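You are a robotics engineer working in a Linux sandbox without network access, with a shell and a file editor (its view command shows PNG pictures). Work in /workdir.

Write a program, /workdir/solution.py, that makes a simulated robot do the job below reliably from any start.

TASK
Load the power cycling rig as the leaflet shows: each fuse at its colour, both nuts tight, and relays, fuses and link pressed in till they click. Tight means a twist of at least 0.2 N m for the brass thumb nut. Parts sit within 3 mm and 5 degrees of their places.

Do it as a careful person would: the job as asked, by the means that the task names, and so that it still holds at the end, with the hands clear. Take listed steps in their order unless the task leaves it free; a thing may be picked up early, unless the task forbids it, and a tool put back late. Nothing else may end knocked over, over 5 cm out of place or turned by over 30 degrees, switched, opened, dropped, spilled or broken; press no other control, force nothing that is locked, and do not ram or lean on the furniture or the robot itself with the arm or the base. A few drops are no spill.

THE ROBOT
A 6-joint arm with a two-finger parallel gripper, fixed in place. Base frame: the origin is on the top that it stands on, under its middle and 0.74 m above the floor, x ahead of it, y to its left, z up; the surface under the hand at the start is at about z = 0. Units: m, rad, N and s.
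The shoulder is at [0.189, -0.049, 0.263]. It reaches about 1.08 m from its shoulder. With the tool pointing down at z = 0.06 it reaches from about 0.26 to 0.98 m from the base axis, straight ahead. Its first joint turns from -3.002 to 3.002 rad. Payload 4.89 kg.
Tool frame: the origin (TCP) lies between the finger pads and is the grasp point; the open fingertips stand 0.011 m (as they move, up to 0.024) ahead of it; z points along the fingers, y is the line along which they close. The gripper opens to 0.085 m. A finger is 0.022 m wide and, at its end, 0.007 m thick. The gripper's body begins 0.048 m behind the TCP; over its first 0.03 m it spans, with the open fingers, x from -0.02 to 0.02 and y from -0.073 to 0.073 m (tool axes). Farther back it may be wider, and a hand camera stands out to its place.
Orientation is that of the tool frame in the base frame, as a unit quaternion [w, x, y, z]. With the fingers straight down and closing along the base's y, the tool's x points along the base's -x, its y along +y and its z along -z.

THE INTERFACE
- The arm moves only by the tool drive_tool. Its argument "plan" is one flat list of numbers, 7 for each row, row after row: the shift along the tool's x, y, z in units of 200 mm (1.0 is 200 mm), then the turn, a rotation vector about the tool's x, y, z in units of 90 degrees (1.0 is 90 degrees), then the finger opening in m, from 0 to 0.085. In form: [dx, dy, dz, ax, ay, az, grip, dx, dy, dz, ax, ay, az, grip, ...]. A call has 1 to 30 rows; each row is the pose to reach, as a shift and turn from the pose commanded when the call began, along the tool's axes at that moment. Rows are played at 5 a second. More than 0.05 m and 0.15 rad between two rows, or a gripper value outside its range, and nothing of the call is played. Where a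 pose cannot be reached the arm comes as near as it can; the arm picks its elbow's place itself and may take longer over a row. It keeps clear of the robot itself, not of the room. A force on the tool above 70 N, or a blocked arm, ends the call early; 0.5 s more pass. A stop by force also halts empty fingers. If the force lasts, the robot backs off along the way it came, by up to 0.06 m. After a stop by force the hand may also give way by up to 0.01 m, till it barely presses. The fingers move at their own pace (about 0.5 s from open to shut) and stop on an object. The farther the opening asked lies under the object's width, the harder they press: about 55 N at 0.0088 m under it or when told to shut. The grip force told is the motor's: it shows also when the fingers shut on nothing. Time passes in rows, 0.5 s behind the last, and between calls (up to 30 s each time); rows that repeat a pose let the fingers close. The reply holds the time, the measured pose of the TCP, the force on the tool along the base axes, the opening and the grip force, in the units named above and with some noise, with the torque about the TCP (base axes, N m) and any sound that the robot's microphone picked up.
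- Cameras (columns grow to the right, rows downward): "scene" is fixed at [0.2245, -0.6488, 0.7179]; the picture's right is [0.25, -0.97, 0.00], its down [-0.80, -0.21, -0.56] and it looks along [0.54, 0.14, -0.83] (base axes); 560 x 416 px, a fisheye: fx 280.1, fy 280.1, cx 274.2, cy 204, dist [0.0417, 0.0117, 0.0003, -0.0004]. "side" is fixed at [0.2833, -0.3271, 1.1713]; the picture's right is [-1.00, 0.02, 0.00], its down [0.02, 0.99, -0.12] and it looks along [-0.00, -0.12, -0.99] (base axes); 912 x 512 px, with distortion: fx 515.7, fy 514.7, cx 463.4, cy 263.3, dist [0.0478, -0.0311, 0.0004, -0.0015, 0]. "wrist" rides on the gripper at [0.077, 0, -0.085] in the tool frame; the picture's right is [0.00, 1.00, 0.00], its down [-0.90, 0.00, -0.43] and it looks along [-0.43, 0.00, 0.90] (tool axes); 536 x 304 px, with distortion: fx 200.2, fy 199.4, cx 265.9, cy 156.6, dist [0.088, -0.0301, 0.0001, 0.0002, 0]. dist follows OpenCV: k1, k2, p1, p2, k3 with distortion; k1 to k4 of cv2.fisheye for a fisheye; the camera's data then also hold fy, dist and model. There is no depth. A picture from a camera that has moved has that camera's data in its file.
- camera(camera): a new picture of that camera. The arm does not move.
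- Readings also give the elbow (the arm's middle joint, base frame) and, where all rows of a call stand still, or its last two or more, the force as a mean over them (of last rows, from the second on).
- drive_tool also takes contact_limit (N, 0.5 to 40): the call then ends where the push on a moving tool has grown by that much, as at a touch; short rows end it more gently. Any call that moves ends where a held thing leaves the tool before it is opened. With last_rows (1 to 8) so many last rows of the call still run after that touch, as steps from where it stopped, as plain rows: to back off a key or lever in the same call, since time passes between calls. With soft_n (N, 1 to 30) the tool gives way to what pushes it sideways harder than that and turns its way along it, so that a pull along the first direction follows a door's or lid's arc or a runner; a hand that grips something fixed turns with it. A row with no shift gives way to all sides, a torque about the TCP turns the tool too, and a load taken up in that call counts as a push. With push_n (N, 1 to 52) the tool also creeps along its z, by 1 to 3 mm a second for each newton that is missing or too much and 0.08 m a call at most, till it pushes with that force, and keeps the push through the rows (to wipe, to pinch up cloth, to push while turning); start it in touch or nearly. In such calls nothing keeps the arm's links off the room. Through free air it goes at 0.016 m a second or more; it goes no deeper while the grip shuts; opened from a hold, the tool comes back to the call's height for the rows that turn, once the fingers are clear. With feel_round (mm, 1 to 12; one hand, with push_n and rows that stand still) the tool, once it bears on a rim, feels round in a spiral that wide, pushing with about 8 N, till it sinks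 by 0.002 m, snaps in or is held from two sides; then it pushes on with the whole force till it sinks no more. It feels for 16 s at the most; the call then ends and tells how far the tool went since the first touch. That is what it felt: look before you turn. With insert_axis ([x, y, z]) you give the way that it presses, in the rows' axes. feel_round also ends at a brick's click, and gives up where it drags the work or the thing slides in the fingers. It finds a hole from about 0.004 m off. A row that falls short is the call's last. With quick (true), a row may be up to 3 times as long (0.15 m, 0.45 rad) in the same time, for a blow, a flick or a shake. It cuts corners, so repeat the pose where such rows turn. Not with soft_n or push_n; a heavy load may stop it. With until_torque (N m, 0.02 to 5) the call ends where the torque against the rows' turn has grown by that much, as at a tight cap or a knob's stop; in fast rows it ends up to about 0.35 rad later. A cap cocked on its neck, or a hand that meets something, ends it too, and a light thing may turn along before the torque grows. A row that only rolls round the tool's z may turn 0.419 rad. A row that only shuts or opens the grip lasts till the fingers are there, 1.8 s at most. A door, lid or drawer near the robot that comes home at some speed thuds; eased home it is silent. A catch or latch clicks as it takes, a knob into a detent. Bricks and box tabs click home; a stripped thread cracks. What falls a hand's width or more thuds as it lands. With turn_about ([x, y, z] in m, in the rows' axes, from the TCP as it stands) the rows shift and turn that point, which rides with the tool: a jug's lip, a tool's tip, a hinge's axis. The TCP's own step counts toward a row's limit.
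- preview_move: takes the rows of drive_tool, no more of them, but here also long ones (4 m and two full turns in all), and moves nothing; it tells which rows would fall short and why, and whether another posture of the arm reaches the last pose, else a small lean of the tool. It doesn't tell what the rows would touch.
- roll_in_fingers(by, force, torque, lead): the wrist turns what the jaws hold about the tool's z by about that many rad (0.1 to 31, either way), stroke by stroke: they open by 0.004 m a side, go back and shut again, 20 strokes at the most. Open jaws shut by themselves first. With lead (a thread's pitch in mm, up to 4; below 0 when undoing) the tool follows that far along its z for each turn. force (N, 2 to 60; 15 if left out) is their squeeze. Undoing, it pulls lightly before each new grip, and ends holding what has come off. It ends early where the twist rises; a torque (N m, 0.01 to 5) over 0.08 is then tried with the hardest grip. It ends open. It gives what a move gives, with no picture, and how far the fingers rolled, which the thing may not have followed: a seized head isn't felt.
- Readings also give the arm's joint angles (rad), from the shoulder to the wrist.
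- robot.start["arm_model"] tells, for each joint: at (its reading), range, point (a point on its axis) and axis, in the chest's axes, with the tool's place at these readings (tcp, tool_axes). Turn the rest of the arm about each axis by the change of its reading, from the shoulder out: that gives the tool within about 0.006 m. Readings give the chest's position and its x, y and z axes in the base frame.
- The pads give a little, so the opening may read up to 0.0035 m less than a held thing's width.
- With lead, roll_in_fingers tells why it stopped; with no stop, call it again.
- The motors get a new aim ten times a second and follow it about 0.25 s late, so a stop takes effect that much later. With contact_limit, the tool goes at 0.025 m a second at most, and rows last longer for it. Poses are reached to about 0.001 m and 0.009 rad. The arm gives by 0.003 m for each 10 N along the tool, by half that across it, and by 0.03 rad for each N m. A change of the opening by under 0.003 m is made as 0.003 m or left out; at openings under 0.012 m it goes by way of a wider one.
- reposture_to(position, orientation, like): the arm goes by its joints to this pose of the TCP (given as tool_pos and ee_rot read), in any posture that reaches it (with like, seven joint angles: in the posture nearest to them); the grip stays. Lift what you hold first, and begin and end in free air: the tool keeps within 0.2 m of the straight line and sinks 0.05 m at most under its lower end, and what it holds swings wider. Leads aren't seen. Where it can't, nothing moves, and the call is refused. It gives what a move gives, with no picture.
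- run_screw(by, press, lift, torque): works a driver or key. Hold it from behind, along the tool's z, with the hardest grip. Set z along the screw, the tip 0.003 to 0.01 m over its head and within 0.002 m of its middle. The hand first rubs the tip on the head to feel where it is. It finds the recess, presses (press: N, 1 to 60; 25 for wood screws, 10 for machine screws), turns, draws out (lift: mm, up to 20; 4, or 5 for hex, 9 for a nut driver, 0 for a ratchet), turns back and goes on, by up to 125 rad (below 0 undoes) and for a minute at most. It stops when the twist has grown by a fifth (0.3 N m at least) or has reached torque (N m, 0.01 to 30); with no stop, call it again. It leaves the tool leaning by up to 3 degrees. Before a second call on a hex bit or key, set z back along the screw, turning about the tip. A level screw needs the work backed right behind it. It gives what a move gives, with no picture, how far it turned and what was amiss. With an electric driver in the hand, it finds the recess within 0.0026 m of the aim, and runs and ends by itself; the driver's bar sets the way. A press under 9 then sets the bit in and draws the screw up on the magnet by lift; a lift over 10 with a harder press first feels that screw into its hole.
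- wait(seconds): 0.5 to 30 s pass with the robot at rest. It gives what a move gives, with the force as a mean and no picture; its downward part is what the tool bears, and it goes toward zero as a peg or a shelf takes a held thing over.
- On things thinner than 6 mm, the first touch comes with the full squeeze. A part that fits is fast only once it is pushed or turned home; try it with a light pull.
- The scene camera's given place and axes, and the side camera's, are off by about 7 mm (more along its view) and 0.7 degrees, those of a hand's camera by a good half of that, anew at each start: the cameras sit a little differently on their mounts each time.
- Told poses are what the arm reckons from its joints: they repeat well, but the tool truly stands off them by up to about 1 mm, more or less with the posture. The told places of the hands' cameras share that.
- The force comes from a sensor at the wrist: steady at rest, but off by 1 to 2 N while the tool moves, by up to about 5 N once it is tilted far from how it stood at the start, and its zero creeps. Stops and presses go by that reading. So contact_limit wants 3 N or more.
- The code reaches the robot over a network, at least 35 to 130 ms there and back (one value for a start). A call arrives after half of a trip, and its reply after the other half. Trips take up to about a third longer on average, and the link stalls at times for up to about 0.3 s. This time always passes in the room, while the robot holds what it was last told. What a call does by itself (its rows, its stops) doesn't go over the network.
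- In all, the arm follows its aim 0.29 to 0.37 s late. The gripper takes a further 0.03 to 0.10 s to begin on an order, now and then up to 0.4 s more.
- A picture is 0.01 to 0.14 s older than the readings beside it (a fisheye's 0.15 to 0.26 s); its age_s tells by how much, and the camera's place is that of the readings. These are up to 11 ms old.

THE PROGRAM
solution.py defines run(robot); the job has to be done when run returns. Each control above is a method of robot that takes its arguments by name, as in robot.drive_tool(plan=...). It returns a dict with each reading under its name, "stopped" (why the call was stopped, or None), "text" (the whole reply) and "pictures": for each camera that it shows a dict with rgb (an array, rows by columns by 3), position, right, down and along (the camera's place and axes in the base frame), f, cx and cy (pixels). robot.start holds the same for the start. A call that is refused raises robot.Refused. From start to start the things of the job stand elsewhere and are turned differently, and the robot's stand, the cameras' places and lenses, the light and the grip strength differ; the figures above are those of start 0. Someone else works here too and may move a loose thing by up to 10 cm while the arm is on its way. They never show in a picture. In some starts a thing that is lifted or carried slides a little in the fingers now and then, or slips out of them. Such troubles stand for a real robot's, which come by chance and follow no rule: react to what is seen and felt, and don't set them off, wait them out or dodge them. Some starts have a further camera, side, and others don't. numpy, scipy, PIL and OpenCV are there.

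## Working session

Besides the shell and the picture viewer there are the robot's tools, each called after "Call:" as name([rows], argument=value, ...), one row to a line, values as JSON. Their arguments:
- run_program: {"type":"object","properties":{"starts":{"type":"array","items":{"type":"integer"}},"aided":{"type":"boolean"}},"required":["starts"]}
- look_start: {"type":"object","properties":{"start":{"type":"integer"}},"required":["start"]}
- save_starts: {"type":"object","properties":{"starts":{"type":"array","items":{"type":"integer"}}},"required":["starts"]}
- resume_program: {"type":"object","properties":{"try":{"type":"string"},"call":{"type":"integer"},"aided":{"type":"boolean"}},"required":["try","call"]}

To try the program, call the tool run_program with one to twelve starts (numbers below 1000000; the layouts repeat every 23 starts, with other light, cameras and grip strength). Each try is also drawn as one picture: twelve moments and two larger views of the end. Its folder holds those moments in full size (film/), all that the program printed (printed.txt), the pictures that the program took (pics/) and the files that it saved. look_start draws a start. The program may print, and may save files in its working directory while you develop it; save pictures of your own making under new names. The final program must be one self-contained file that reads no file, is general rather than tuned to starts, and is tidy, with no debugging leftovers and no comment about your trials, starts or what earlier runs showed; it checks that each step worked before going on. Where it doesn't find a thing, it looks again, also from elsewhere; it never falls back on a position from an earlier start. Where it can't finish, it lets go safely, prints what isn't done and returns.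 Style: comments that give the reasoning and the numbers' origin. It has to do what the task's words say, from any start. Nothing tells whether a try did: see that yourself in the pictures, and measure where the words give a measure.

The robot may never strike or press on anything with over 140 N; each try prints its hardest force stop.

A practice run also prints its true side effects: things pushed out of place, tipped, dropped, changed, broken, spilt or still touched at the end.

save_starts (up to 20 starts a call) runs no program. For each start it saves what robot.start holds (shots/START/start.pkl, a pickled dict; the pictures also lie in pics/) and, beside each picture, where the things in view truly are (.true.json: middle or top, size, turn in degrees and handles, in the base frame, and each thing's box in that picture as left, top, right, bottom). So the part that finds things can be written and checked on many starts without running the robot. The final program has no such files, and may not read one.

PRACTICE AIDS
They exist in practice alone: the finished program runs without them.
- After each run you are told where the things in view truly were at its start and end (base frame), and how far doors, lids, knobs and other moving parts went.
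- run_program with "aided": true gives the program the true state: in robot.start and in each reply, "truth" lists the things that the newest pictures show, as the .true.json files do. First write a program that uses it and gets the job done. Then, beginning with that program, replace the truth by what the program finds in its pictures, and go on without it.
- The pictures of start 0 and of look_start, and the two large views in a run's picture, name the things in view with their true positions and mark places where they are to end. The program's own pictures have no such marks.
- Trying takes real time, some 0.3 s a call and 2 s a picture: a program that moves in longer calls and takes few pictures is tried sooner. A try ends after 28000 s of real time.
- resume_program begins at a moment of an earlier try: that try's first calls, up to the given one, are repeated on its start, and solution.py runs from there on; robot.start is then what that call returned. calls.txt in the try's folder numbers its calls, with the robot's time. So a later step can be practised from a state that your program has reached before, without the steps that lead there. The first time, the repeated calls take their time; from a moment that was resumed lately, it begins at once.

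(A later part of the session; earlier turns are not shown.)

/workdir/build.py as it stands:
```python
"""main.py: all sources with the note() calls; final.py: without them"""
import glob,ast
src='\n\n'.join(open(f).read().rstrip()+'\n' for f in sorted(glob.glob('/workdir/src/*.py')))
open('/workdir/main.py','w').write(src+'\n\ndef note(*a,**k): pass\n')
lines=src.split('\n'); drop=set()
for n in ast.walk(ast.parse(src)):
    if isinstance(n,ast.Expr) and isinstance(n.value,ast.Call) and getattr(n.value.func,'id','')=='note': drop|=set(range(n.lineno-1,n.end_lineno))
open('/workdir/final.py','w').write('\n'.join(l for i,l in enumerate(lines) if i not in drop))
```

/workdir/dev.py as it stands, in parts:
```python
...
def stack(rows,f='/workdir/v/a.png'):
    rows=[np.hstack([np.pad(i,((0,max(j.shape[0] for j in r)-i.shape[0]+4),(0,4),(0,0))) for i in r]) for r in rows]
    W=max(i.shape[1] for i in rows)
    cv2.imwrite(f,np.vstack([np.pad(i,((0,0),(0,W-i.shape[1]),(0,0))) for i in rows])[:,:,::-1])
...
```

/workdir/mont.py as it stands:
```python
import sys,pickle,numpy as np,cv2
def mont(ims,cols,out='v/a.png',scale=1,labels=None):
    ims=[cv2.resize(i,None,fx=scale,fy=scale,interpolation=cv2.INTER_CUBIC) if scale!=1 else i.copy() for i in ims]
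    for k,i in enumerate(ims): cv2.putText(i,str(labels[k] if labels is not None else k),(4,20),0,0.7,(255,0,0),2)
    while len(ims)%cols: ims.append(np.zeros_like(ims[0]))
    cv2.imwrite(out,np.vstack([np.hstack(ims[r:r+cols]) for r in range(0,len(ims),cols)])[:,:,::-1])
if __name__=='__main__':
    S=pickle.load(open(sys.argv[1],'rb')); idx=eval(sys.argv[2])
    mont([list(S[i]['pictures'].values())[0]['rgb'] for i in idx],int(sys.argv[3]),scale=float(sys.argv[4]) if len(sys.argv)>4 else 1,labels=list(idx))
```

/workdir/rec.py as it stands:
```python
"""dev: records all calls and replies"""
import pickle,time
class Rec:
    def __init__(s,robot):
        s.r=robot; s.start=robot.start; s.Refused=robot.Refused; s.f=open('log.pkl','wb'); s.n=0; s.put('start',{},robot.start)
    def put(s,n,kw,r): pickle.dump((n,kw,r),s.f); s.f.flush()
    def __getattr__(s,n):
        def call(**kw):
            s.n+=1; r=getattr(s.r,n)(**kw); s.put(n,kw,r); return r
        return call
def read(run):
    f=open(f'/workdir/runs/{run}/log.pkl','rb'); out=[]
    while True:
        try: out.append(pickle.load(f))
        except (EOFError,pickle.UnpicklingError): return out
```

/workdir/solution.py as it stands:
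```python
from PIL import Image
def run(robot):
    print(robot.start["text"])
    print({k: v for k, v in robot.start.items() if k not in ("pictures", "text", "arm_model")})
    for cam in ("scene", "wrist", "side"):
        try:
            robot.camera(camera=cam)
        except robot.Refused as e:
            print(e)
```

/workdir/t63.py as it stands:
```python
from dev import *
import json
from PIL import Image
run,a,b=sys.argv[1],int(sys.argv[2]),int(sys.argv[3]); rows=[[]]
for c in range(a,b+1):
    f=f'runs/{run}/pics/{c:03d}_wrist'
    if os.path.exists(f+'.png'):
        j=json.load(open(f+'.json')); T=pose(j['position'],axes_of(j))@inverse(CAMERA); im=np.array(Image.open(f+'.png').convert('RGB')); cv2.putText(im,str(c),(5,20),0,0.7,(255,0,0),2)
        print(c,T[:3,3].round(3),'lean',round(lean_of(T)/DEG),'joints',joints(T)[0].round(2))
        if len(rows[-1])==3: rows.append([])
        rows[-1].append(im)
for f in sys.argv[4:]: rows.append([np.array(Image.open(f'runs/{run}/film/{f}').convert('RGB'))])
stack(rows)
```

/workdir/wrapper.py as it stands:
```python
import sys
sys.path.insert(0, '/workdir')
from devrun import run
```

Call:
resume_program(try="024_start97", call=379)

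```text
start 97: the program ran to its end; ended at 548 s after 3 calls; force stops 1, the hardest at 85 N; side effects: none; picture: runs/026_start97/film.png
truly, at the start (base frame, m): test module middle [0.344, -0.879, 0.015], turned -66.0 degrees; heat sink middle [0.367, -0.792, 0.019], turned -114.0 degrees; test module middle [0.376, -0.725, 0.015], turned -88.0 degrees; heat sink middle [0.432, -0.775, 0.019], turned 180.0 degrees; test module middle [0.478, -0.861, 0.015], turned -126.0 degrees; heat sink middle [0.509, -0.741, 0.019], turned 63.0 degrees; test module middle [0.549, -0.918, 0.013], turned 167.0 degrees; heat sink middle [0.426, -0.926, 0.018], turned -97.0 degrees; clamp bar middle [0.464, -0.54, 0.021], turned 90.0 degrees; plug-in relay middle [0.407, -0.372, 0.016], turned -118.0 degrees; orange fuse middle [0.531, -0.222, 0.012], turned 73.0 degrees; plug-in relay middle [0.395, -0.275, 0.016], turned -121.0 degrees; yellow fuse middle [0.525, -0.355, 0.012], turned -2.0 degrees; plug-in relay middle [0.445, -0.248, 0.026], turned 90.0 degrees; red fuse middle [0.527, -0.157, 0.012], turned 134.0 degrees; plug-in relay middle [0.381, -0.147, 0.012], turned 118.0 degrees
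truly, at the end (base frame, m): test module middle [0.299, -0.568, 0.043], turned -90.0 degrees; heat sink middle [0.299, -0.625, 0.061], turned -90.0 degrees; test module middle [0.299, -0.624, 0.043], turned -90.0 degrees; heat sink middle [0.299, -0.568, 0.061], turned -90.0 degrees; test module middle [0.299, -0.512, 0.043], turned -90.0 degrees; heat sink middle [0.299, -0.512, 0.061], turned -90.0 degrees; test module middle [0.299, -0.456, 0.043], turned 90.0 degrees; heat sink middle [0.299, -0.456, 0.061], turned 91.0 degrees; clamp bar middle [0.464, -0.54, 0.021], turned 90.0 degrees; plug-in relay middle [0.407, -0.372, 0.016], turned -118.0 degrees; orange fuse middle [0.53, -0.222, 0.012], turned 73.0 degrees; plug-in relay middle [0.395, -0.275, 0.016], turned -121.0 degrees; yellow fuse middle [0.525, -0.355, 0.012], turned -2.0 degrees; plug-in relay middle [0.445, -0.248, 0.026], turned 90.0 degrees; red fuse middle [0.527, -0.156, 0.011], turned 134.0 degrees; plug-in relay middle [0.381, -0.146, 0.012], turned 117.0 degrees
time: 547.2
tool_pos: [-0.0879, -0.8326, 0.3764]
ee_rot: [-0.013, 0.747, -0.628, 0.219]
ft_force: [5.1, -1.4, -0.7]
wrist_torque: [-0.01, 0.21, 0.11]
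opening: 0.0853
grip_force: 0.0
joint angles: [-2.03, 0.791, 0.0, 0.716, 1.593, 1.136, 2.529]
elbow: [-0.068, -0.2739, 0.562]
joints allow a turn about the tool's z of: [0.524, -5.585]
chest position: [-0.0001, -0.0, 0.263]
chest axes: [[1.0, -0.0004, -0.0001], [0.0004, 1.0, 0.0], [0.0001, 0.0, 1.0]]
stops so far: 1, the hardest at 85 N
stopped in row 6: the force on the tool passed its limit at 85 N (the readings are from after the stop); the commanded pose is now the measured one
{'stopped': 'stopped in row 6: the force on the tool passed its limit at 85 N (the readings are from after the stop); the commanded pose is now the measured one', 'time': 547.2, 'tool_pos': [-0.0879, -0.8326, 0.3764], 'ee_rot': [-0.013, 0.747, -0.628, 0.219], 'ft_force': [5.1, -1.4, -0.7], 'wrist_torque': [-0.01, 0.21, 0.11], 'opening': 0.0853, 'grip_force': 0.0, 'joint angles': [-2.03, 0.791, 0.0, 0.716, 1.593, 1.136, 2.529], 'elbow': [-0.068, -0.2739, 0.562], "joints allow a turn about the tool's z of": [0.524, -5.585], 'chest position': [-0.0001, -0.0, 0.263], 'chest axes': [[1.0, -0.0004, -0.0001], [0.0004, 1.0, 0.0], [0.0001, 0.0, 1.0]], 'stops so far': '1, the hardest at 85 N', 'stopped in row 6': 'the force on the tool passed its limit at 85 N (the readings are from after the stop); the commanded pose is now the measured one'}
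```

```bash
cd /workdir; sed -n 376,470p runs/024_start97/calls.txt | awk '{printf "%s:%s:%s ", $1,$2,substr($4,1,4)}'; echo; ls runs/026*/pics runs/025*/pics; grep -n "LEAFLET\|ROBOT_STAND\|BLANKET" src/*.py
```

```text
376:541.7:prev 377:542.4:prev 378:545.4:driv 379:547.2:driv 380:547.5:prev 381:547.7:prev 382:547.8:prev 383:548.2:prev 384:548.4:prev 385:548.5:prev 386:548.9:prev 387:549.1:prev 388:549.2:prev 389:549.5:prev 390:552.6:driv 391:554.9:driv 392:555.0:came 393:555.2:prev 394:558.0:driv 395:558.0:came 396:558.2:prev 397:560.8:driv 398:560.9:came 399:561.3:prev 400:563.8:driv 401:563.9:came 402:564.1:prev 403:565.7:driv 404:565.8:came 405:565.9:prev 406:567.5:driv 407:567.6:came 408:567.7:prev 409:569.3:driv 410:569.4:came 411:569.6:prev 412:571.1:driv 413:571.2:came 414:571.4:prev 415:573.0:driv 416:573.1:came 417:573.3:prev 418:574.6:driv 419:574.7:came 420:574.9:prev 421:577.4:driv 422:578.7:driv 423:578.9:came 424:579.0:prev 425:580.4:driv 426:580.5:came 427:580.7:prev 428:582.2:driv 429:582.3:came 430:582.5:prev 431:584.0:driv 432:584.1:came 433:584.3:prev 434:585.8:driv 435:585.9:came 436:586.1:prev 437:587.6:driv 438:587.7:came 439:587.9:prev 440:589.4:driv 441:589.5:came 442:619.6:prev 443:622.0:driv 444:622.1:came 445:622.4:prev 446:624.1:driv 447:624.2:came 448:624.5:prev 449:626.4:driv 450:626.5:came 451:635.6:prev 452:637.4:driv 453:637.5:came 454:637.7:prev 455:639.2:driv 456:639.3:came 457:639.6:prev 458:642.0:driv 459:643.5:driv 460:643.6:came 461:651.1:prev 462:653.8:driv 463:656.1:driv 464:656.3:prev 465:656.4:came 466:658.0:driv 467:659.6:driv 468:660.9:driv 469:662.4:driv 470:662.7:prev 
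runs/025_start97/pics:
420_scene.json
420_scene.png
421_wrist.json
421_wrist.png
422_side.json
422_side.png

runs/026_start97/pics:
422_scene.json
422_scene.png
423_wrist.json
423_wrist.png
424_side.json
424_side.png
src/10_model.py:55:LEAFLET_FOOT = pose([-0.132, 0, 0], turn([0, -29 * DEG, 0]))
src/10_model.py:56:LEAFLET = [block((100, 600, 300), (-50, 0, 150))]
src/10_model.py:57:ROBOT_STAND = [block((300, 400, 94), (-5, 0, 47))]  # in the base frame, with the margin that the robot keeps itself
src/10_model.py:59:BLANKET = [block((3000, 3000, 88))]
src/60_arm.py:30:    covered = Solids(solids.groups + [(pose(), BLANKET)])
src/70_bench.py:43:        return [(self.mat, GROUND), (self.mat, HOLDERS), (self.mat @ LEAFLET_FOOT, LEAFLET), (pose(), ROBOT_STAND),
```

```bash
cd /workdir; python3 -c "
from dev import *
from PIL import Image
L=lambda f:np.array(Image.open(f).convert('RGB'))
stack([[L('runs/025_start97/pics/420_scene.png'),L('runs/026_start97/pics/422_scene.png')],[L('runs/025_start97/pics/421_wrist.png'),L('runs/026_start97/pics/423_wrist.png')],[L('runs/026_start97/pics/424_side.png')]])
"; ls runs/024_start97/pics | grep png | sort -n | tr '\n' ' ' | cut -c1-1800; grep camera runs/024_start97/calls.txt | awk '{printf "%s ",$1}' | cut -c1-700
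```

```text
000_scene.png 000_side.png 000_wrist.png 004_wrist.png 008_wrist.png 011_wrist.png 015_wrist.png 018_wrist.png 023_wrist.png 026_wrist.png 030_wrist.png 033_wrist.png 036_wrist.png 040_wrist.png 043_wrist.png 046_wrist.png 050_wrist.png 053_wrist.png 056_wrist.png 060_wrist.png 064_wrist.png 067_wrist.png 072_wrist.png 081_wrist.png 094_wrist.png 097_wrist.png 102_wrist.png 106_wrist.png 115_wrist.png 137_wrist.png 140_wrist.png 143_wrist.png 148_wrist.png 161_wrist.png 165_wrist.png 169_wrist.png 174_wrist.png 181_wrist.png 194_wrist.png 198_wrist.png 201_wrist.png 207_wrist.png 221_wrist.png 225_wrist.png 228_wrist.png 232_wrist.png 240_wrist.png 251_wrist.png 255_wrist.png 259_wrist.png 262_wrist.png 266_wrist.png 269_wrist.png 274_wrist.png 282_wrist.png 294_wrist.png 298_wrist.png 301_wrist.png 306_wrist.png 313_wrist.png 325_wrist.png 328_wrist.png 332_wrist.png 336_wrist.png 344_wrist.png 355_wrist.png 358_wrist.png 362_wrist.png 366_wrist.png 379_wrist.png 382_wrist.png 385_wrist.png 389_wrist.png 397_wrist.png 408_wrist.png 411_wrist.png 414_wrist.png 432_wrist.png 435_wrist.png 438_wrist.png 441_wrist.png 444_wrist.png 447_wrist.png 450_wrist.png 454_wrist.png 457_wrist.png 460_wrist.png 464_wrist.png 467_wrist.png 470_wrist.png 473_wrist.png 476_wrist.png 479_wrist.png 482_wrist.png 486_wrist.png 489_wrist.png 492_wrist.png 495_wrist.png 498_wrist.png 502_wrist.png 508_wrist.png 516_wrist.png 527_wrist.png 531_wrist.png 534_wrist.png 538_wrist.png 541_wrist.png 544_wrist.png 549_wrist.png 556_wrist.png 570_wrist.png 573_wrist.png 577_wrist.png 581_wrist.png 588_wrist.png 600_wrist.png 603_wrist.png 606_wrist.png 609_wrist.png 612_wrist.png 615_wrist.png 618_wrist.png 633_wrist.png 649_wrist.png 657_wrist.png 666_wrist.png 669_wrist.png 673_wrist.png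 676_wrist
4 7 10 13 16 20 23 26 29 32 35 38 41 44 47 50 53 56 59 63 70 81 84 88 92 99 118 121 124 128 140 143 147 151 158 169 173 176 181 194 197 200 204 211 222 225 229 232 235 238 243 250 261 265 268 272 279 290 293 297 301 308 319 322 325 329 341 344 347 351 358 369 372 375 392 395 398 401 404 407 410 413 416 419 423 426 429 432 435 438 441 444 447 450 453 456 460 465 473 484 488 491 494 497 500 505 512 525 528 532 536 543 554 557 560 563 566 569 572 584 598 606 614 617 621 624 627 630 634 642 658 661 664 668 675 690 693 697 701 713 716 720 724 731 746 749 752 756 759 762 765 769 772 775 778 781 784 787 790 793 796 799 802 805 808 811 814 817 821 829 846 849 852 855 858 861 865 873 889 892 895 899 
```

View /workdir/v/a.png

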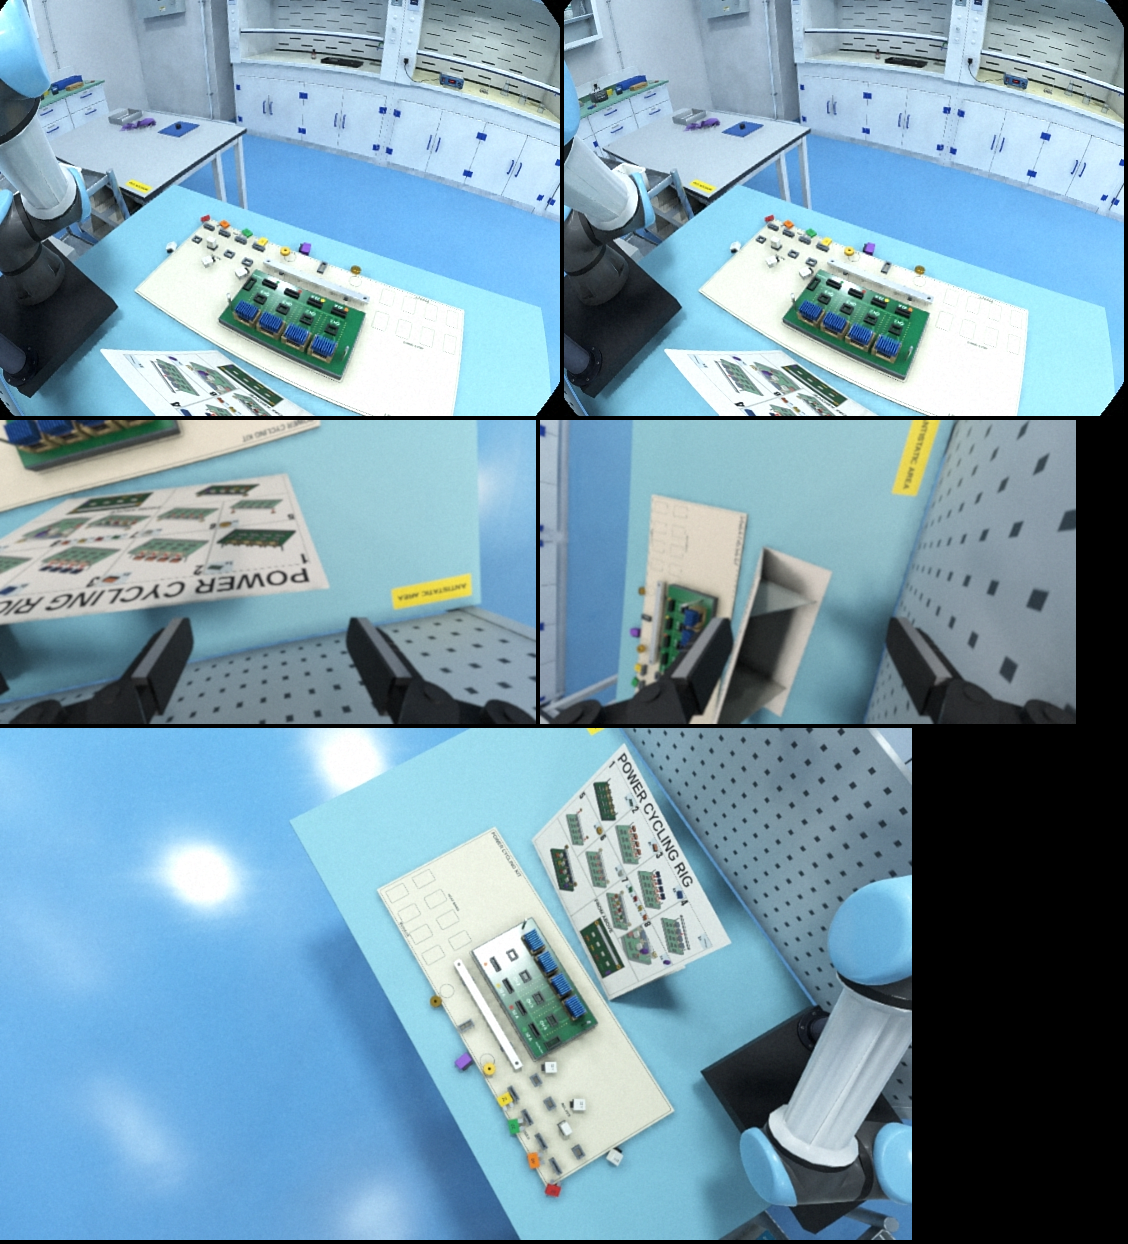

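```bash
cd /workdir; python3 t63.py 024_start97 397 445; sed -n 1,75p src/10_model.py
```

```text
397 [ 0.299 -0.459  0.109] lean 5 joints [-1.36  0.39  2.04  2.35  1.55  0.21]
408 [ 0.317 -0.524  0.166] lean 28 joints [-1.55  0.37  1.99  2.36  1.09 -1.51]
411 [ 0.399 -0.525  0.113] lean 25 joints [-1.05  0.64  1.66  2.2   1.99 -1.12]
414 [ 0.312 -0.687  0.15 ] lean 34 joints [-1.37  1.13  0.53  1.07  1.68 -0.77]
432 [ 0.377 -0.551  0.138] lean 13 joints [-1.33  0.49  1.88  2.52  1.4  -0.81]
435 [ 0.296 -0.596  0.095] lean 29 joints [-1.57  0.67  1.64  2.05  1.13  0.51]
438 [ 0.324 -0.525  0.127] lean 5 joints [-1.31  0.49  1.82  2.25  1.64  2.34]
441 [ 0.325 -0.135  0.14 ] lean 15 joints [-1.06 -0.15  2.54  2.16  1.44  0.49]
444 [ 0.324 -0.274  0.139] lean 15 joints [-1.23  0.11  2.29  2.15  1.48  0.33]
# ---------------------------------------------------------------- the hand

PAD_HALF_WIDTH, PAD_LENGTH, FULL_OPENING = 0.011, 0.0375, 0.085


def fingertip(opening):
    """How far the fingertips stand ahead of the TCP: 11 mm open, 24 mm shut, on the links' arc."""
    return np.sqrt(0.0575 ** 2 - (opening / 2 - 0.0057) ** 2) - 0.033


def hand_boxes(opening):
    """Low and high corners of the fingers' links and the palm in the tool frame, the two pads first."""
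    inner, tip = opening / 2 / MM, fingertip(opening) / MM
    side = [((-11, inner, tip - 37.5), (11, inner + 7, tip)),
            ((-8, inner + 7, tip - 44), (8, inner + 13, tip - 6)),
            ((-14, inner, tip - 56), (14, inner + 15, tip - 38)),
            ((-14, inner + 15, tip - 58), (14, inner + 34, tip - 44)),
            ((-20, min(inner, 20), -70), (20, inner + 20, tip - 48)),
            ((-14, inner + 20, -90), (14, inner / 3 + 62, tip - 56))]
    boxes = [np.sort(np.array(box) * [1, sign, 1], 0) for box in side for sign in (1, -1)]
    return np.array(boxes + [((-20, -32, -70), (20, 32, -48))]) * MM


# Behind the palm: the gripper's body, the box on its back, the camera with its arm, and the wrist.
BACK_OF_HAND = np.array([((-38, -38, -150), (38, 38, -70)), ((-60, -19, -125), (-35, 19, -85)),
                         ((63, -16, -120), (103, 16, -80)), ((35, -16, -150), (90, 16, -115)),
                         ((-45, -45, -300), (45, 45, -150))]) * MM


# ---------------------------------------------------------------- the rig and its mat

# All measured in the hand camera's pictures. The rig frame lies on the table under the board's middle,
# x towards the fuses, y along the channels. The mat's frame is the rig's as first seen.
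BOARD_TOP, MAT_TOP = 0.0316, 0.008
CHANNELS = np.array([-84, -28, 28, 84])  # mm
POCKET_X, RELAY_X, FUSE_X, STUD_Y = -46, 6, 50, 126  # mm
HOLDER_YS = (178, 234, 290, 346)  # mm
VIA_PITCH = 6 * MM
VIAS = np.array([(x, y + side, 31.6) for y in CHANNELS for side in (-22, 22) for x in range(-18, 37, 6)]) * MM
COLOUR_DOTS = np.array([(68, y - 12, 31.6) for y in CHANNELS]) * MM

BOARD = [block((154, 274, 23.6), (0, 0, 19.8))]
POCKETS = ([block((27, 41, 4), (POCKET_X, y, 33.6)) for y in CHANNELS]
           + [block((34, 3.5, 23), (POCKET_X, y + end, 43.2)) for y in CHANNELS for end in (-22.25, 22.25)]
           + [block((3.5, 10.5, 23), (POCKET_X + side, y + end, 43.2))
              for y in CHANNELS for end in (-18.75, 18.75) for side in (-15.25, 15.25)])
STUDS = [block((6, 6, 61), (POCKET_X, y, 62.1)) for y in (-STUD_Y, STUD_Y)]
SOCKETS = ([block((19, 25, 8), (RELAY_X, y, 35.6)) for y in CHANNELS]
           + [block((11, 34, 12), (FUSE_X, y, 37.6)) for y in CHANNELS] + [block((35, 17, 8), (30, 126, 35.6))])
HOLDERS = ([block((19, 25, 9), (100, y, 12.5)) for y in HOLDER_YS]
           + [block((11, 34, 13), (155.6, y, 14.5)) for y in HOLDER_YS]
           + [block((35, 17, 10), (173.3, 0, 13))] + [block((30, 9, 8), (120, y, 12)) for y in (-84, 84)])
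GROUND = [block((3000, 3000, 100), (0, 0, -50)), block((316, 760, 58), (36, 0, -21))]  # table and mat
# The leaflet, an A3 board, leans back by 30 degrees behind the mat. This slab holds it wherever it stands there.
LEAFLET_FOOT = pose([-0.132, 0, 0], turn([0, -29 * DEG, 0]))
LEAFLET = [block((100, 600, 300), (-50, 0, 150))]
ROBOT_STAND = [block((300, 400, 94), (-5, 0, 47))]  # in the base frame, with the margin that the robot keeps itself
# As high as a loose part can stand. The hand travels above it, so a part that was moved unseen isn't struck.
BLANKET = [block((3000, 3000, 88))]
```

View /workdir/v/a.png

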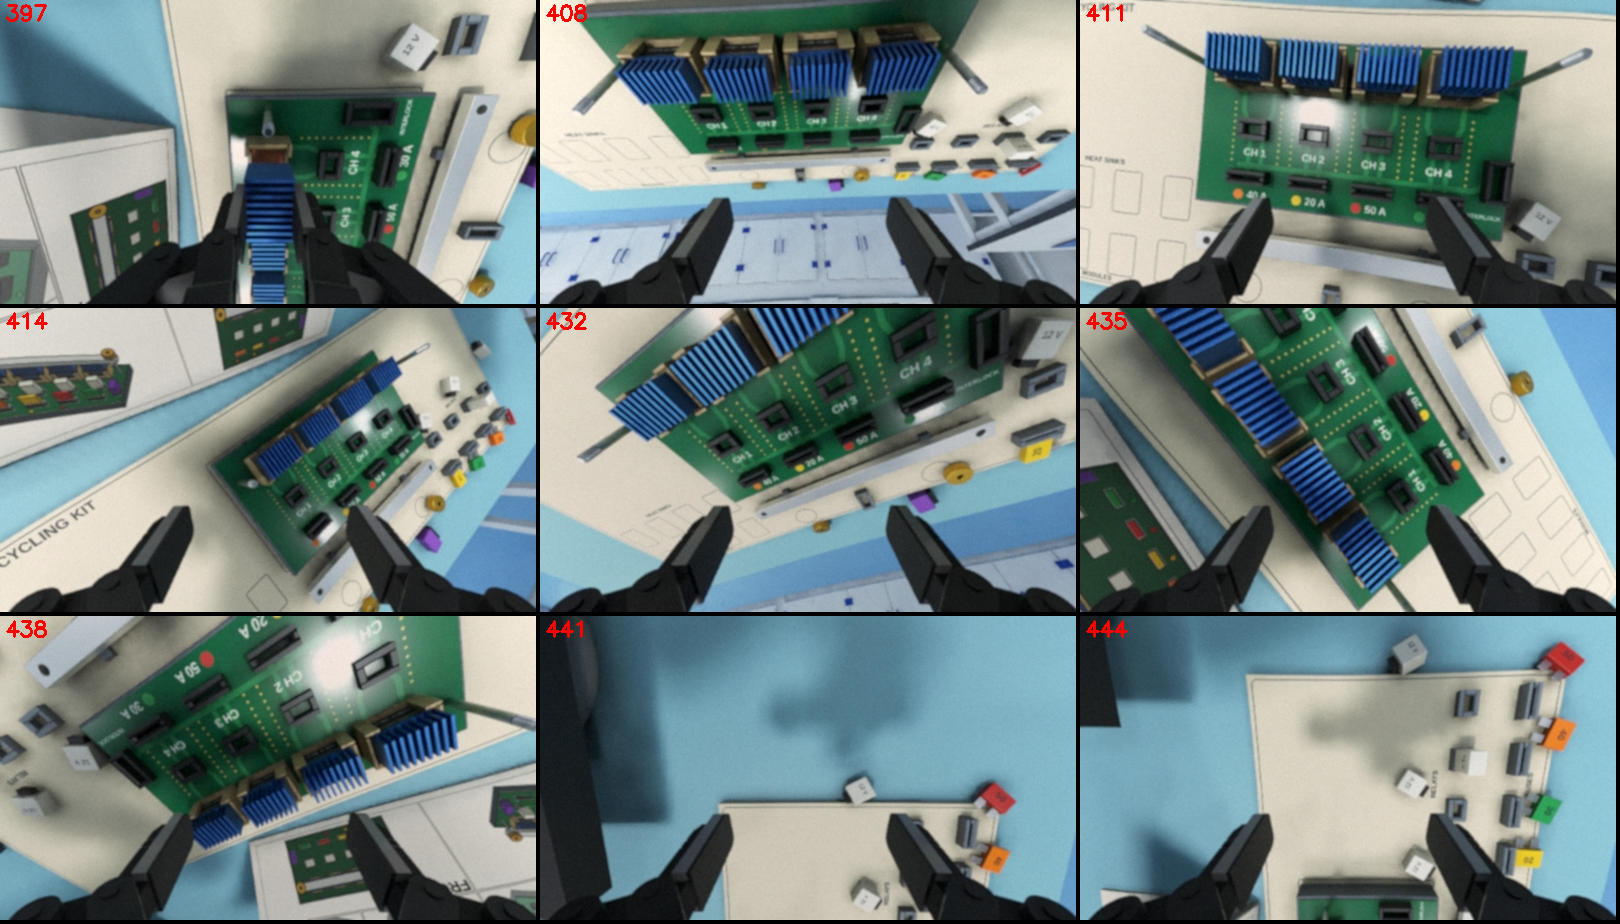

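```bash
cd /workdir; cp good_024.py solution.py; cat devrun.py only.json; cat src/50_fit.py
```

```text
"""dev: runs main with logging: notes.txt, notes.pkl, log.pkl"""
import sys,pickle,time,traceback,os
os.environ['OMP_NUM_THREADS']=os.environ['OPENBLAS_NUM_THREADS']='1'
sys.path.insert(0,'/workdir')
import numpy as np, main, cv2
from rec import Rec
cv2.setNumThreads(1)
def fmt(a):
    if isinstance(a,np.ndarray): return '['+' '.join('%.1f'%x for x in a.ravel())+']'
    if isinstance(a,(float,np.floating)): return '%.3g'%a if abs(a)<100 else '%.1f'%a
    return str(a)
def plain(x):
    if isinstance(x,main.Part): return (x.kind.name,x.frame.copy(),x.merit)
    if isinstance(x,main.View): return ('view',x.call)
    if isinstance(x,(list,tuple)): return [plain(y) for y in x]
    return x
def start(robot):
    r=Rec(robot); job=[]; f=open('notes.txt','w'); g=open('notes.pkl','wb'); t0=time.time()
    J=main.Job.__init__
    def init(s,robot): J(s,robot); job.append(s)
    main.Job.__init__=init
    L=main.Arm.look
    def look(s): v=L(s); v.call=r.n; return v
    main.Arm.look=look
    def note(tag,*a,keep=None):
        j=job[-1]; b=j.bench
        f.write('%d t%.0f r%.0f %s %s\n'%(r.n,j.arm.reply['time'],time.time()-t0,tag,' '.join(map(fmt,a)))); f.flush()
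        pickle.dump(dict(call=r.n,tag=tag,args=a,keep=plain(keep),rig=b.rig,mat=b.mat,loose=plain(b.loose),fitted=plain(b.fitted),filled=list(j.filled),held=plain(j.held),mount=j.arm.camera.mount_error,white=j.arm.camera.white,told=j.arm.camera.told,grip=j.arm.grip),g); g.flush()
    main.note=note
    return r
def run(robot):
    import json
    cfg=json.load(open('/workdir/only.json')); only=cfg.get(os.getcwd().split('start')[-1]); S=main.leaflet_steps
    main.MOST_SETBACKS=cfg.get('setbacks',main.MOST_SETBACKS); t0=time.time(); G=main.Job.go_on
    main.Job.go_on=lambda s: G(s) if time.time()-t0<cfg.get('limit',1e9) else print('TIME LIMIT')
    if only: main.leaflet_steps=lambda c:[S(c)[k] for k in only]
    r=start(robot); p=cfg.get('drops',{}).get(os.getcwd().split('start')[-1],0); rng=np.random.default_rng(int(os.getcwd().split('start')[-1])); P=main.Arm.play; PL=main.Arm.plan; drop=[]
    def play(s,rows,**how):
        if how.get('quick') and s.grip==0 and len(rows)<24 and rng.random()<p:
            k=int(len(rows)*rng.random()**0.6); main.note('DROP',k,len(rows),rows[k][:3,3]*1000); drop[:]=[k,s.opening+0.008]; rows=list(rows)+[rows[-1]]*6
        try: P(s,rows,**how)
        finally: drop.clear()
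    def plan(s,rows,st):
        out=PL(s,rows,st)
        for j in range(drop[0],min(drop[0]+3,len(rows))) if drop else (): out[7*j+6]=drop[1]
        return out
    main.Arm.play,main.Arm.plan=play,plan
    try: main.run(r)
    except Exception: print(traceback.format_exc()[-1500:])
def resumed(robot,run,call):
    """a Job in the state of the last note at or before the call"""
    import dev
    N=[n for n in dev.notes(run) if n['call']<=call]; n=N[-1]; st=dev.rec.read(run)[0][2]
    r=start(robot); now=r.start; r.start=st; job=main.Job(r); r.start=now; arm,b=job.arm,job.bench
    L=dev.rec.read(run); i=call
    while L[i][0] in('camera','preview_move'): i-=1
    arm.read(L[i][2]); arm.grip=next(l[1]['plan'][6] for l in L[i::-1] if l[0]=='drive_tool')
    arm.camera.mount_error,arm.camera.white=n['mount'],n['white']; b.rig,b.mat=n['rig'],n['mat']
    b.loose=[dev.part_of(t) for t in n['loose']]; b.fitted=[dev.part_of(t) for t in n['fitted']]; job.filled=dict(zip(n['filled'],b.fitted))
    job.held=dev.part_of(n['held']) if n['held'] else None
    return job,n
{"drops":{"65":0.15,"66":0.15,"70":0.15},"setbacks":12,"limit":7000}
# ---------------------------------------------------------------- fitting a part's model to pictures

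def edge_pulls(edges, own, frame, view, blockers, reach):
    """Looks across each visible model edge for the picture's nearest edge, up to `reach` pixels away.

    Returns how far off it lies (px), how sure that is (0 to 1), and how the model edge moves across
    the picture with a small step of `frame`."""
    eye = apply(inverse(frame), view.frame[:3, 3])
    sight = unit(eye - edges[:, :3])
    # The two edges of a face that is seen edge-on would blur into one.
    edges = edges[np.maximum(np.sum(sight * edges[:, 6:9], 1), np.sum(sight * edges[:, 9:12], 1)) > 0.07]
    edges = edges[~own.hide(edges[:, :3], eye) & ~blockers.hide(apply(frame, edges[:, :3]), view.frame[:3, 3])]
    to_camera = inverse(view.frame) @ frame
    seen = apply(to_camera, edges[:, :3]) @ view.lens.T
    pixels = seen[:, :2] / np.maximum(seen[:, 2:], 0.005)
    keep = sample(view.free, pixels) > 0
    edges, seen, pixels = edges[keep], seen[keep], pixels[keep]
    by_point = (view.lens[:2] - pixels[:, :, None] * view.lens[2]) / seen[:, 2:, None] @ to_camera[:3, :3]
    along = unit(np.einsum("nij,nj->ni", by_point, edges[:, 3:6]))
    across = along[:, ::-1] * [1, -1]
    moves = np.einsum("ni,nij->nj", across, by_point)

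    offsets = np.arange(-reach - 1, reach + 1.1, 0.5)
    lines = pixels[:, None] + offsets[:, None] * across[:, None]
    colours = sum(sample(view.tones, lines + k * along[:, None]) for k in (-1, 0, 1)) / 3
    contrast = np.linalg.norm(colours[:, 2:] - colours[:, :-2], axis=-1)
    before, middle, after = contrast[:, :-2], contrast[:, 1:-1], contrast[:, 2:]
    offsets = offsets[2:-2]
    # A faint edge where it is expected counts for more than a strong one farther off.
    sure = middle ** 2 / (middle ** 2 + FAINT_EDGE ** 2) * (middle >= np.maximum(before, after))
    best = np.arange(len(edges)), (sure * np.exp(-(offsets / reach) ** 2)).argmax(1)
    peak = (after - before)[best] / np.maximum(2 * (2 * middle - before - after)[best], 1e-6)
    return offsets[best[1]] + 0.5 * np.clip(peak, -1, 1), sure[best], np.hstack([moves, np.cross(edges[:, :3], moves)])


def fit_edges(kind, frame, views, blockers, spread=(4 * MM,) * 3 + (0.3,) * 3, reaches=(3, 2, 2, 1.5, 1.5)):
    """Moves a part's pose onto the edges in the views. Also returns how well each point on them is then matched.

    `spread` is how far it may be off along and about its own axes."""
    start, firmness = frame, np.diag(1 / np.square(spread))
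    for reach in reaches:
        off, sure, moves = (np.concatenate(column) for column in
                            zip(*[edge_pulls(kind.edges, kind.core, frame, view, blockers, reach) for view in views]))
        # Neighbouring points on an edge err together, so each counts as good to a pixel only.
        weights = sure / (1 + (off / (0.35 * reach)) ** 2) ** 2
        moved = inverse(start) @ frame
        frame = nudged(frame, np.linalg.solve(moves.T @ (moves * weights[:, None]) + firmness, moves.T @ (weights * off)
                                              - firmness @ np.r_[moved[:3, 3], rotvec_of(moved[:3, :3])]))
    return frame, sure * np.exp(-(off / 0.7) ** 2)


def paint_scores(kind, frames, views):
    """For each pose, the area (m2) that shows the kind's paints less that which doesn't, and the area in view."""
    points = np.c_[kind.points, np.ones(len(kind.points))].T.astype(np.float32)
    sums = np.zeros((len(frames), 2))
    for view in views:
        in_camera = inverse(view.frame) @ frames
        eyes = -np.einsum("nji,nj->ni", in_camera[:, :3, :3], in_camera[:, :3, 3])
        x, y, depth = np.moveaxis((view.lens @ in_camera[:, :3]).astype(np.float32) @ points, 1, 0)
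        height, depth = len(view.free), np.maximum(depth, 0.005)
        rows = np.clip(y / depth, 0, height - 1) + (height * kind.paint).astype(np.float32)
        values = cv2.remap(view.stacked(kind.paints), x / depth, rows, cv2.INTER_LINEAR)
        sums += np.einsum("ns,nsc->nc", kind.shown[(eyes @ SIGHTS.T).argmax(1)], values)
    return sums.T / len(views)


def resting(kind, spot, rotation):
    """The pose of a part that rests on a spot, turned so."""
    return pose(spot - UP * (kind.corners @ rotation.T)[:, 2].min(), rotation)


def distinct(frames, apart):
    """The frames less those that are like an earlier one, or like it turned half round."""
    alike = ((np.linalg.norm(frames[:, None, :3, 3] - frames[None, :, :3, 3], axis=-1) < apart)
             & (frames[:, :3, 2] @ frames[:, :3, 2].T > 0.96) & (np.abs(frames[:, :3, 0] @ frames[:, :3, 0].T) > 0.96))
    return frames[~np.tril(alike, -1).any(1)]


def breed(kind, chains, worth, sizes, tilt, random):
    """Improves poses by keeping the best of random steps that shrink; level ones, or with `tilt` any."""
    brood, stride = 12, np.maximum(kind.size / 8, 3 * MM)
    for size in sizes:
        young = np.repeat(chains, brood, 0)
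        scale = size * (np.arange(len(young))[:, None] % brood > 0)  # each brood keeps its parent
        young[:, :3, 3] += np.einsum("nij,nj->ni", young[:, :3, :3], random.normal(0, scale * stride)) * [1, 1, tilt]
        turns = random.normal(0, scale * np.array([tilt, tilt, 1]) * 9 * MM / kind.size.max())
        young[:, :3, :3] = Rotation.from_rotvec(turns).as_matrix() @ young[:, :3, :3]
        values = worth(young).reshape(len(chains), brood)
        best = young.reshape(-1, brood, 4, 4)[np.arange(len(chains)), values.argmax(1)]
        chains = distinct(best[np.argsort(-values.max(1))], 1.4 * stride.max())[:max(8, len(chains) - 1)]
    return chains


def search_pose(kind, spot, views, ground, random):
    """Likely poses of a part near a spot on the ground: some that lie flat, as most do, and some that needn't."""
    def worth(frames):
        points = np.einsum("nij,cj->nci", frames[:, :3, :3], [*kind.corners, kind.middle]) + frames[:, None, :3, 3]
        lowest = ground.distance(points).min(1)
        # Sinking into the ground costs more than hovering, since it may lie on something.
        sunk = np.maximum(-lowest - MM, 0)
        return paint_scores(kind, frames, views)[0] - 0.002 * np.abs(lowest) - 0.01 * sunk - 8 * sunk ** 2

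    chains = []
    for lying in LYING:
        frames = np.array([resting(kind, spot, yawed(yaw) @ lying) for yaw in np.arange(0, 360, 2.25) * DEG])
        offsets = random.normal(0, np.maximum(kind.size / 6, 4 * MM), (len(frames), 3))
        frames[:, :3, 3] += np.einsum("nij,nj->ni", frames[:, :3, :3], offsets) * [1, 1, 0]
        chains += [quarter[worth(quarter).argmax()] for quarter in np.split(frames, 4)]
    flat = breed(kind, np.array(chains), worth, np.geomspace(1, 0.2, 12), False, random)
    return [*flat[:5], *breed(kind, flat, worth, np.geomspace(1, 0.1, 40), True, random)[:5]]


def fitted_part(kind, frame, views, blockers, **how):
    """A part fitted to the views from a rough pose, with the merit of that fit."""
    frame, matched = fit_edges(kind, frame, views, blockers, **how)
    # A view shows about 0.4 of all edges. Where far fewer show, a good share of them is no proof.
    edge_share = matched.sum() / max(len(matched), 0.17 * len(kind.edges) * min(len(views), 3))
    score, area = paint_scores(kind, frame[None], views)[:, 0]
    return Part(kind, frame, edge_share + 0.5 * score / max(area, 1e-4))


def best_of(parts, views):
    """Of several fits of one part, the likeliest: sound, accounting for most of its paint, and upright if in doubt."""
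    kind, frames = parts[0].kind, np.array([part.frame for part in parts])
    painted = paint_scores(kind, frames, views)[0]
    upright = (frames[:, 2, 2] > 0.55) * (len(kind.paints) == 1)
    return parts[np.argmax([part.merit for part in parts] + 0.5 * painted / max(painted.max(), 1e-4) + 0.1 * upright)]


def best_fit(kind, frames, views, blockers):
    """The best fit from some rough poses.

    It may have caught on the wrong edges, so it is tried again slid lengthways, turned over, and slightly tipped."""
    changes = ([pose([x, 0, 0]) for x in np.r_[-15:0:3, 3:16:3] * MM if abs(x) < kind.size[0] / 6]
               + [pose(2 * kind.middle, UPSIDE_DOWN)]
               + [pose(rotation=turn(axis * tip * MM / (kind.size * (1 - axis)).max()))
                  for axis in np.eye(3) for tip in (-4.5, 4.5)])
    best, last = best_of([fitted_part(kind, frame, views, blockers) for frame in frames], views), 0.4
    while best.merit > last + 0.04:
        last = best.merit
        best = best_of([best] + [fitted_part(kind, best.frame @ change, views, blockers) for change in changes], views)
    return best


def spots_of(paint, views, grid, known):
    """The points of a grid on the ground above which the views agree on a paint, outside `known` solids; best first."""
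    levels = grid + UP * np.reshape([0.010, 0.026, 0.040, 0.054], (4, 1, 1, 1))
    sums = sum(sample(view.stacked([paint]), view.project(levels)) for view in views)
    shares = np.maximum(sums[..., 0] / (sums[..., 1] + 1), 0) * (known.distance(levels) > 5 * MM)
    # Only on the rig can a part that fell lie higher up, on the pockets or on the parts in them.
    on_rig = grid[..., 2] > MAT_TOP
    shares[2:] *= on_rig
    # A part makes a narrow peak; glare makes a wide one, which is taken off.
    share = cv2.GaussianBlur(shares.max(0), (0, 0), 1.3) - 0.7 * cv2.GaussianBlur(shares.max(0), (0, 0), 6)
    peaks = (share == cv2.dilate(share, np.ones((7, 7)))) & (share > 0.03) & (sums[0, ..., 1] > 1.5)
    floors = grid + UP * (0.014 * shares.argmax(0) * on_rig)[..., None]
    return floors[peaks][np.argsort(-share[peaks])]


def views_of_spot(views, spot, count=6):
    """The nearest views that show a spot."""
    ring = spot + 0.012 * SIGHTS[::40]
    showing = [view for view in views if sample(view.free, view.project(ring)).mean() > 0.6]
    return sorted(showing, key=lambda view: np.linalg.norm(view.frame[:3, 3] - spot))[:count]


def held_part(part, view, trust):
    """Where a part is in the fingers now (frames in the tool's). The pads leave it free to slide and turn.

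    An edge behind it may pass for one of its own, so the picture has to outweigh the `trust` in its known pose."""
    hand, closing = Solids([(view.tool, hand_boxes(view.opening))]), np.abs(part.frame[1, :3]) > 0.9
    middle, down = part.frame[:3, 3], -view.tool[2, :3]
    sight = unit((middle - CAMERA[:3, 3]) * [1, 0, 1])
    across = np.cross([0, 1, 0], sight)
    fits = []
    for far, (angle, loose) in itertools.product(np.arange(-3, 4) * 1.5 * MM, ((0, 0.3), (0, 2), (-6, 2), (6, 2))):
        slid = pose(middle + across * far, turn([0, angle * DEG, 0]) @ part.frame[:3, :3])
        spread = np.r_[np.where(closing, 0.4, 1) * MM, np.where(closing, loose, 0.5) * DEG]
        frame, matched = fit_edges(part.kind, view.tool @ slid, [view], hand, spread)
        frame = inverse(view.tool) @ frame
        share = (matched.sum() + 5) / (len(matched) + 10)  # a few points say little either way
        change = (0.08 * abs((frame[:3, 3] - middle) @ across) / MM
                  + 0.05 * abs(rotvec_of(frame[:3, :3] @ part.frame[:3, :3].T)[1]) / DEG)
        fits.append((share - trust * change, share, frame))
    _, share, frame = max(fits, key=lambda fit: fit[0])
    # One view hardly tells how far away it is, so it is taken to have moved along the sight as a slide downwards would.
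    moved = (frame[:3, 3] - middle) @ across
    slide = np.clip(moved / (down @ across), 0, 2.5 * abs(moved)) if abs(moved) > MM else 0
    return Part(part.kind, shifted(frame, sight * ((middle + slide * down - frame[:3, 3]) @ sight)), share)
```

```bash
cd /workdir; cat src/30_view.py | sed -n 1,110p; cat runs/024_start97/pics/408_wrist.json; cat show.sh; nproc
```

```text
# ---------------------------------------------------------------- pictures

# The hand camera's usual place in the tool frame (columns: right, down, along), for choosing where to look from.
CAMERA = pose([0.077, 0, -0.0841], turn([0, -25.5 * DEG, 0]) @ yawed(90 * DEG))
SIGHT_AHEAD = 9 * DEG  # the picture's upper edge looks 12 degrees outwards from the tool's z; this leaves a margin
FAINT_EDGE = 0.35  # step per pixel in `View.tones`, a few times the pictures' grain


def sample(image, pixels):
    """Bilinear values of an image at pixels (..., 2); 0 outside it."""
    flat = pixels.reshape(-1, 2).astype(np.float32)
    padded = np.resize(flat, (len(flat) // 512 + 1, 512, 2))  # remap limits a map's width and height
    values = cv2.remap(image, padded, None, cv2.INTER_LINEAR)
    return values.reshape((-1,) + image.shape[2:])[:len(flat)].reshape(pixels.shape[:-1] + image.shape[2:])


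def axes_of(picture):
    return Rotation.from_matrix(np.column_stack([picture[k] for k in ("right", "down", "along")])).as_matrix()


class Camera:
    """The hand camera's told place in the tool frame, and what is learnt about it during a run."""

    def __init__(self, picture, tool):
        self.told = inverse(tool) @ pose(picture["position"], axes_of(picture))
        self.mount_error = np.zeros(6)
        self.white = None

    @property
    def mount(self):
        return nudged(self.told, self.mount_error)


class View:
    """One picture of the hand camera, undistorted."""

    def __init__(self, camera, picture, tool_position, opening):
        self.camera, self.opening, self.maps, self.stack = camera, opening, {}, (None, None)
        self.lens = np.array([[picture["f"], 0, picture["cx"]], [0, picture.get("fy", picture["f"]), picture["cy"]],
                              [0, 0, 1]])
        rgb = np.asarray(picture["rgb"], np.float32)
        maps = cv2.initUndistortRectifyMap(self.lens, np.asarray(picture.get("dist", np.zeros(5)), float), None,
                                           self.lens, rgb.shape[1::-1], cv2.CV_32FC1)
        self.rgb = np.clip(cv2.remap(rgb, *maps, cv2.INTER_CUBIC), 0, 255)
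        self.tones = cv2.GaussianBlur(np.sqrt(self.rgb + 8), (0, 0), 0.5)  # evens out edges in light and shade
        self.inside = cv2.erode(cv2.remap(np.ones(rgb.shape[:2], np.uint8), *maps, cv2.INTER_NEAREST),
                                np.ones((5, 5)), borderValue=0)
        # The picture's axes are told with more digits than the tool's.
        self.tool = pose(tool_position, axes_of(picture) @ camera.told[:3, :3].T)
        self.free = self.inside * (1 - self.outline_of(self.tool, hand_boxes(opening), 7))

    @property
    def frame(self):
        return self.tool @ self.camera.mount

    def stacked(self, paints):
        """The maps of some paints, one under the other, with the free pixels as a second channel."""
        if self.stack[0] != paints:
            layers = [np.dstack([self.maps[paint], self.free]) for paint in paints]
            self.stack = (paints, np.vstack(layers).astype(np.float32))
        return self.stack[1]

    def project(self, points, frame=None):
        local = apply(inverse(self.frame if frame is None else frame), points) @ self.lens.T
        return local[..., :2] / np.maximum(local[..., 2:], 0.005)

    def outline_of(self, frame, boxes, grow):
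        """Mask of the pixels that boxes (low and high corners in `frame`) cover."""
        mask = np.zeros(self.inside.shape, np.uint8)
        for box in boxes:
            corners = self.project(apply(frame, corners_of(box)))
            cv2.fillConvexPoly(mask, cv2.convexHull(np.clip(corners, -5000, 5000).round().astype(np.int32)), 1)
        return cv2.dilate(mask, np.ones((grow, grow)))
{"position": [0.21, -0.5211, 0.2046], "right": [0.0363, 0.9989, 0.0287], "down": [0.6007, -0.0448, 0.7983], "along": [0.7987, -0.0117, -0.6016], "f": 200.2, "cx": 265.9, "cy": 156.6, "fy": 199.4, "dist": [0.088, -0.0301, 0.0001, 0.0002, 0], "model": "radial", "age_s": 0.046}grep -v -e pregrasp -e ' grip ' -e ' follow ' -e ' stage ' runs/$1/notes.txt | cut -d' ' -f1,4- | sed 's/stopped in row//; s/: the force on the tool.*//; s/channel //; s/the twist at the wrist rose.*//' | cut -c1-110 | awk -v a=${2:-0} -v b=${3:-99999} '$1>=a && $1<=b' | awk '{if($2=="close"||$2=="TROUBLE"||$2=="survey"||$2=="inspect")printf "\n"; else printf " | "; printf "%s",$0} END{print ""}'
2
```

```bash
cd /workdir; python3 build.py; cmp final.py good_024.py && echo same; echo '{"limit":7000}' > only.json; cp wrapper.py solution.py
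```

```text
same
```

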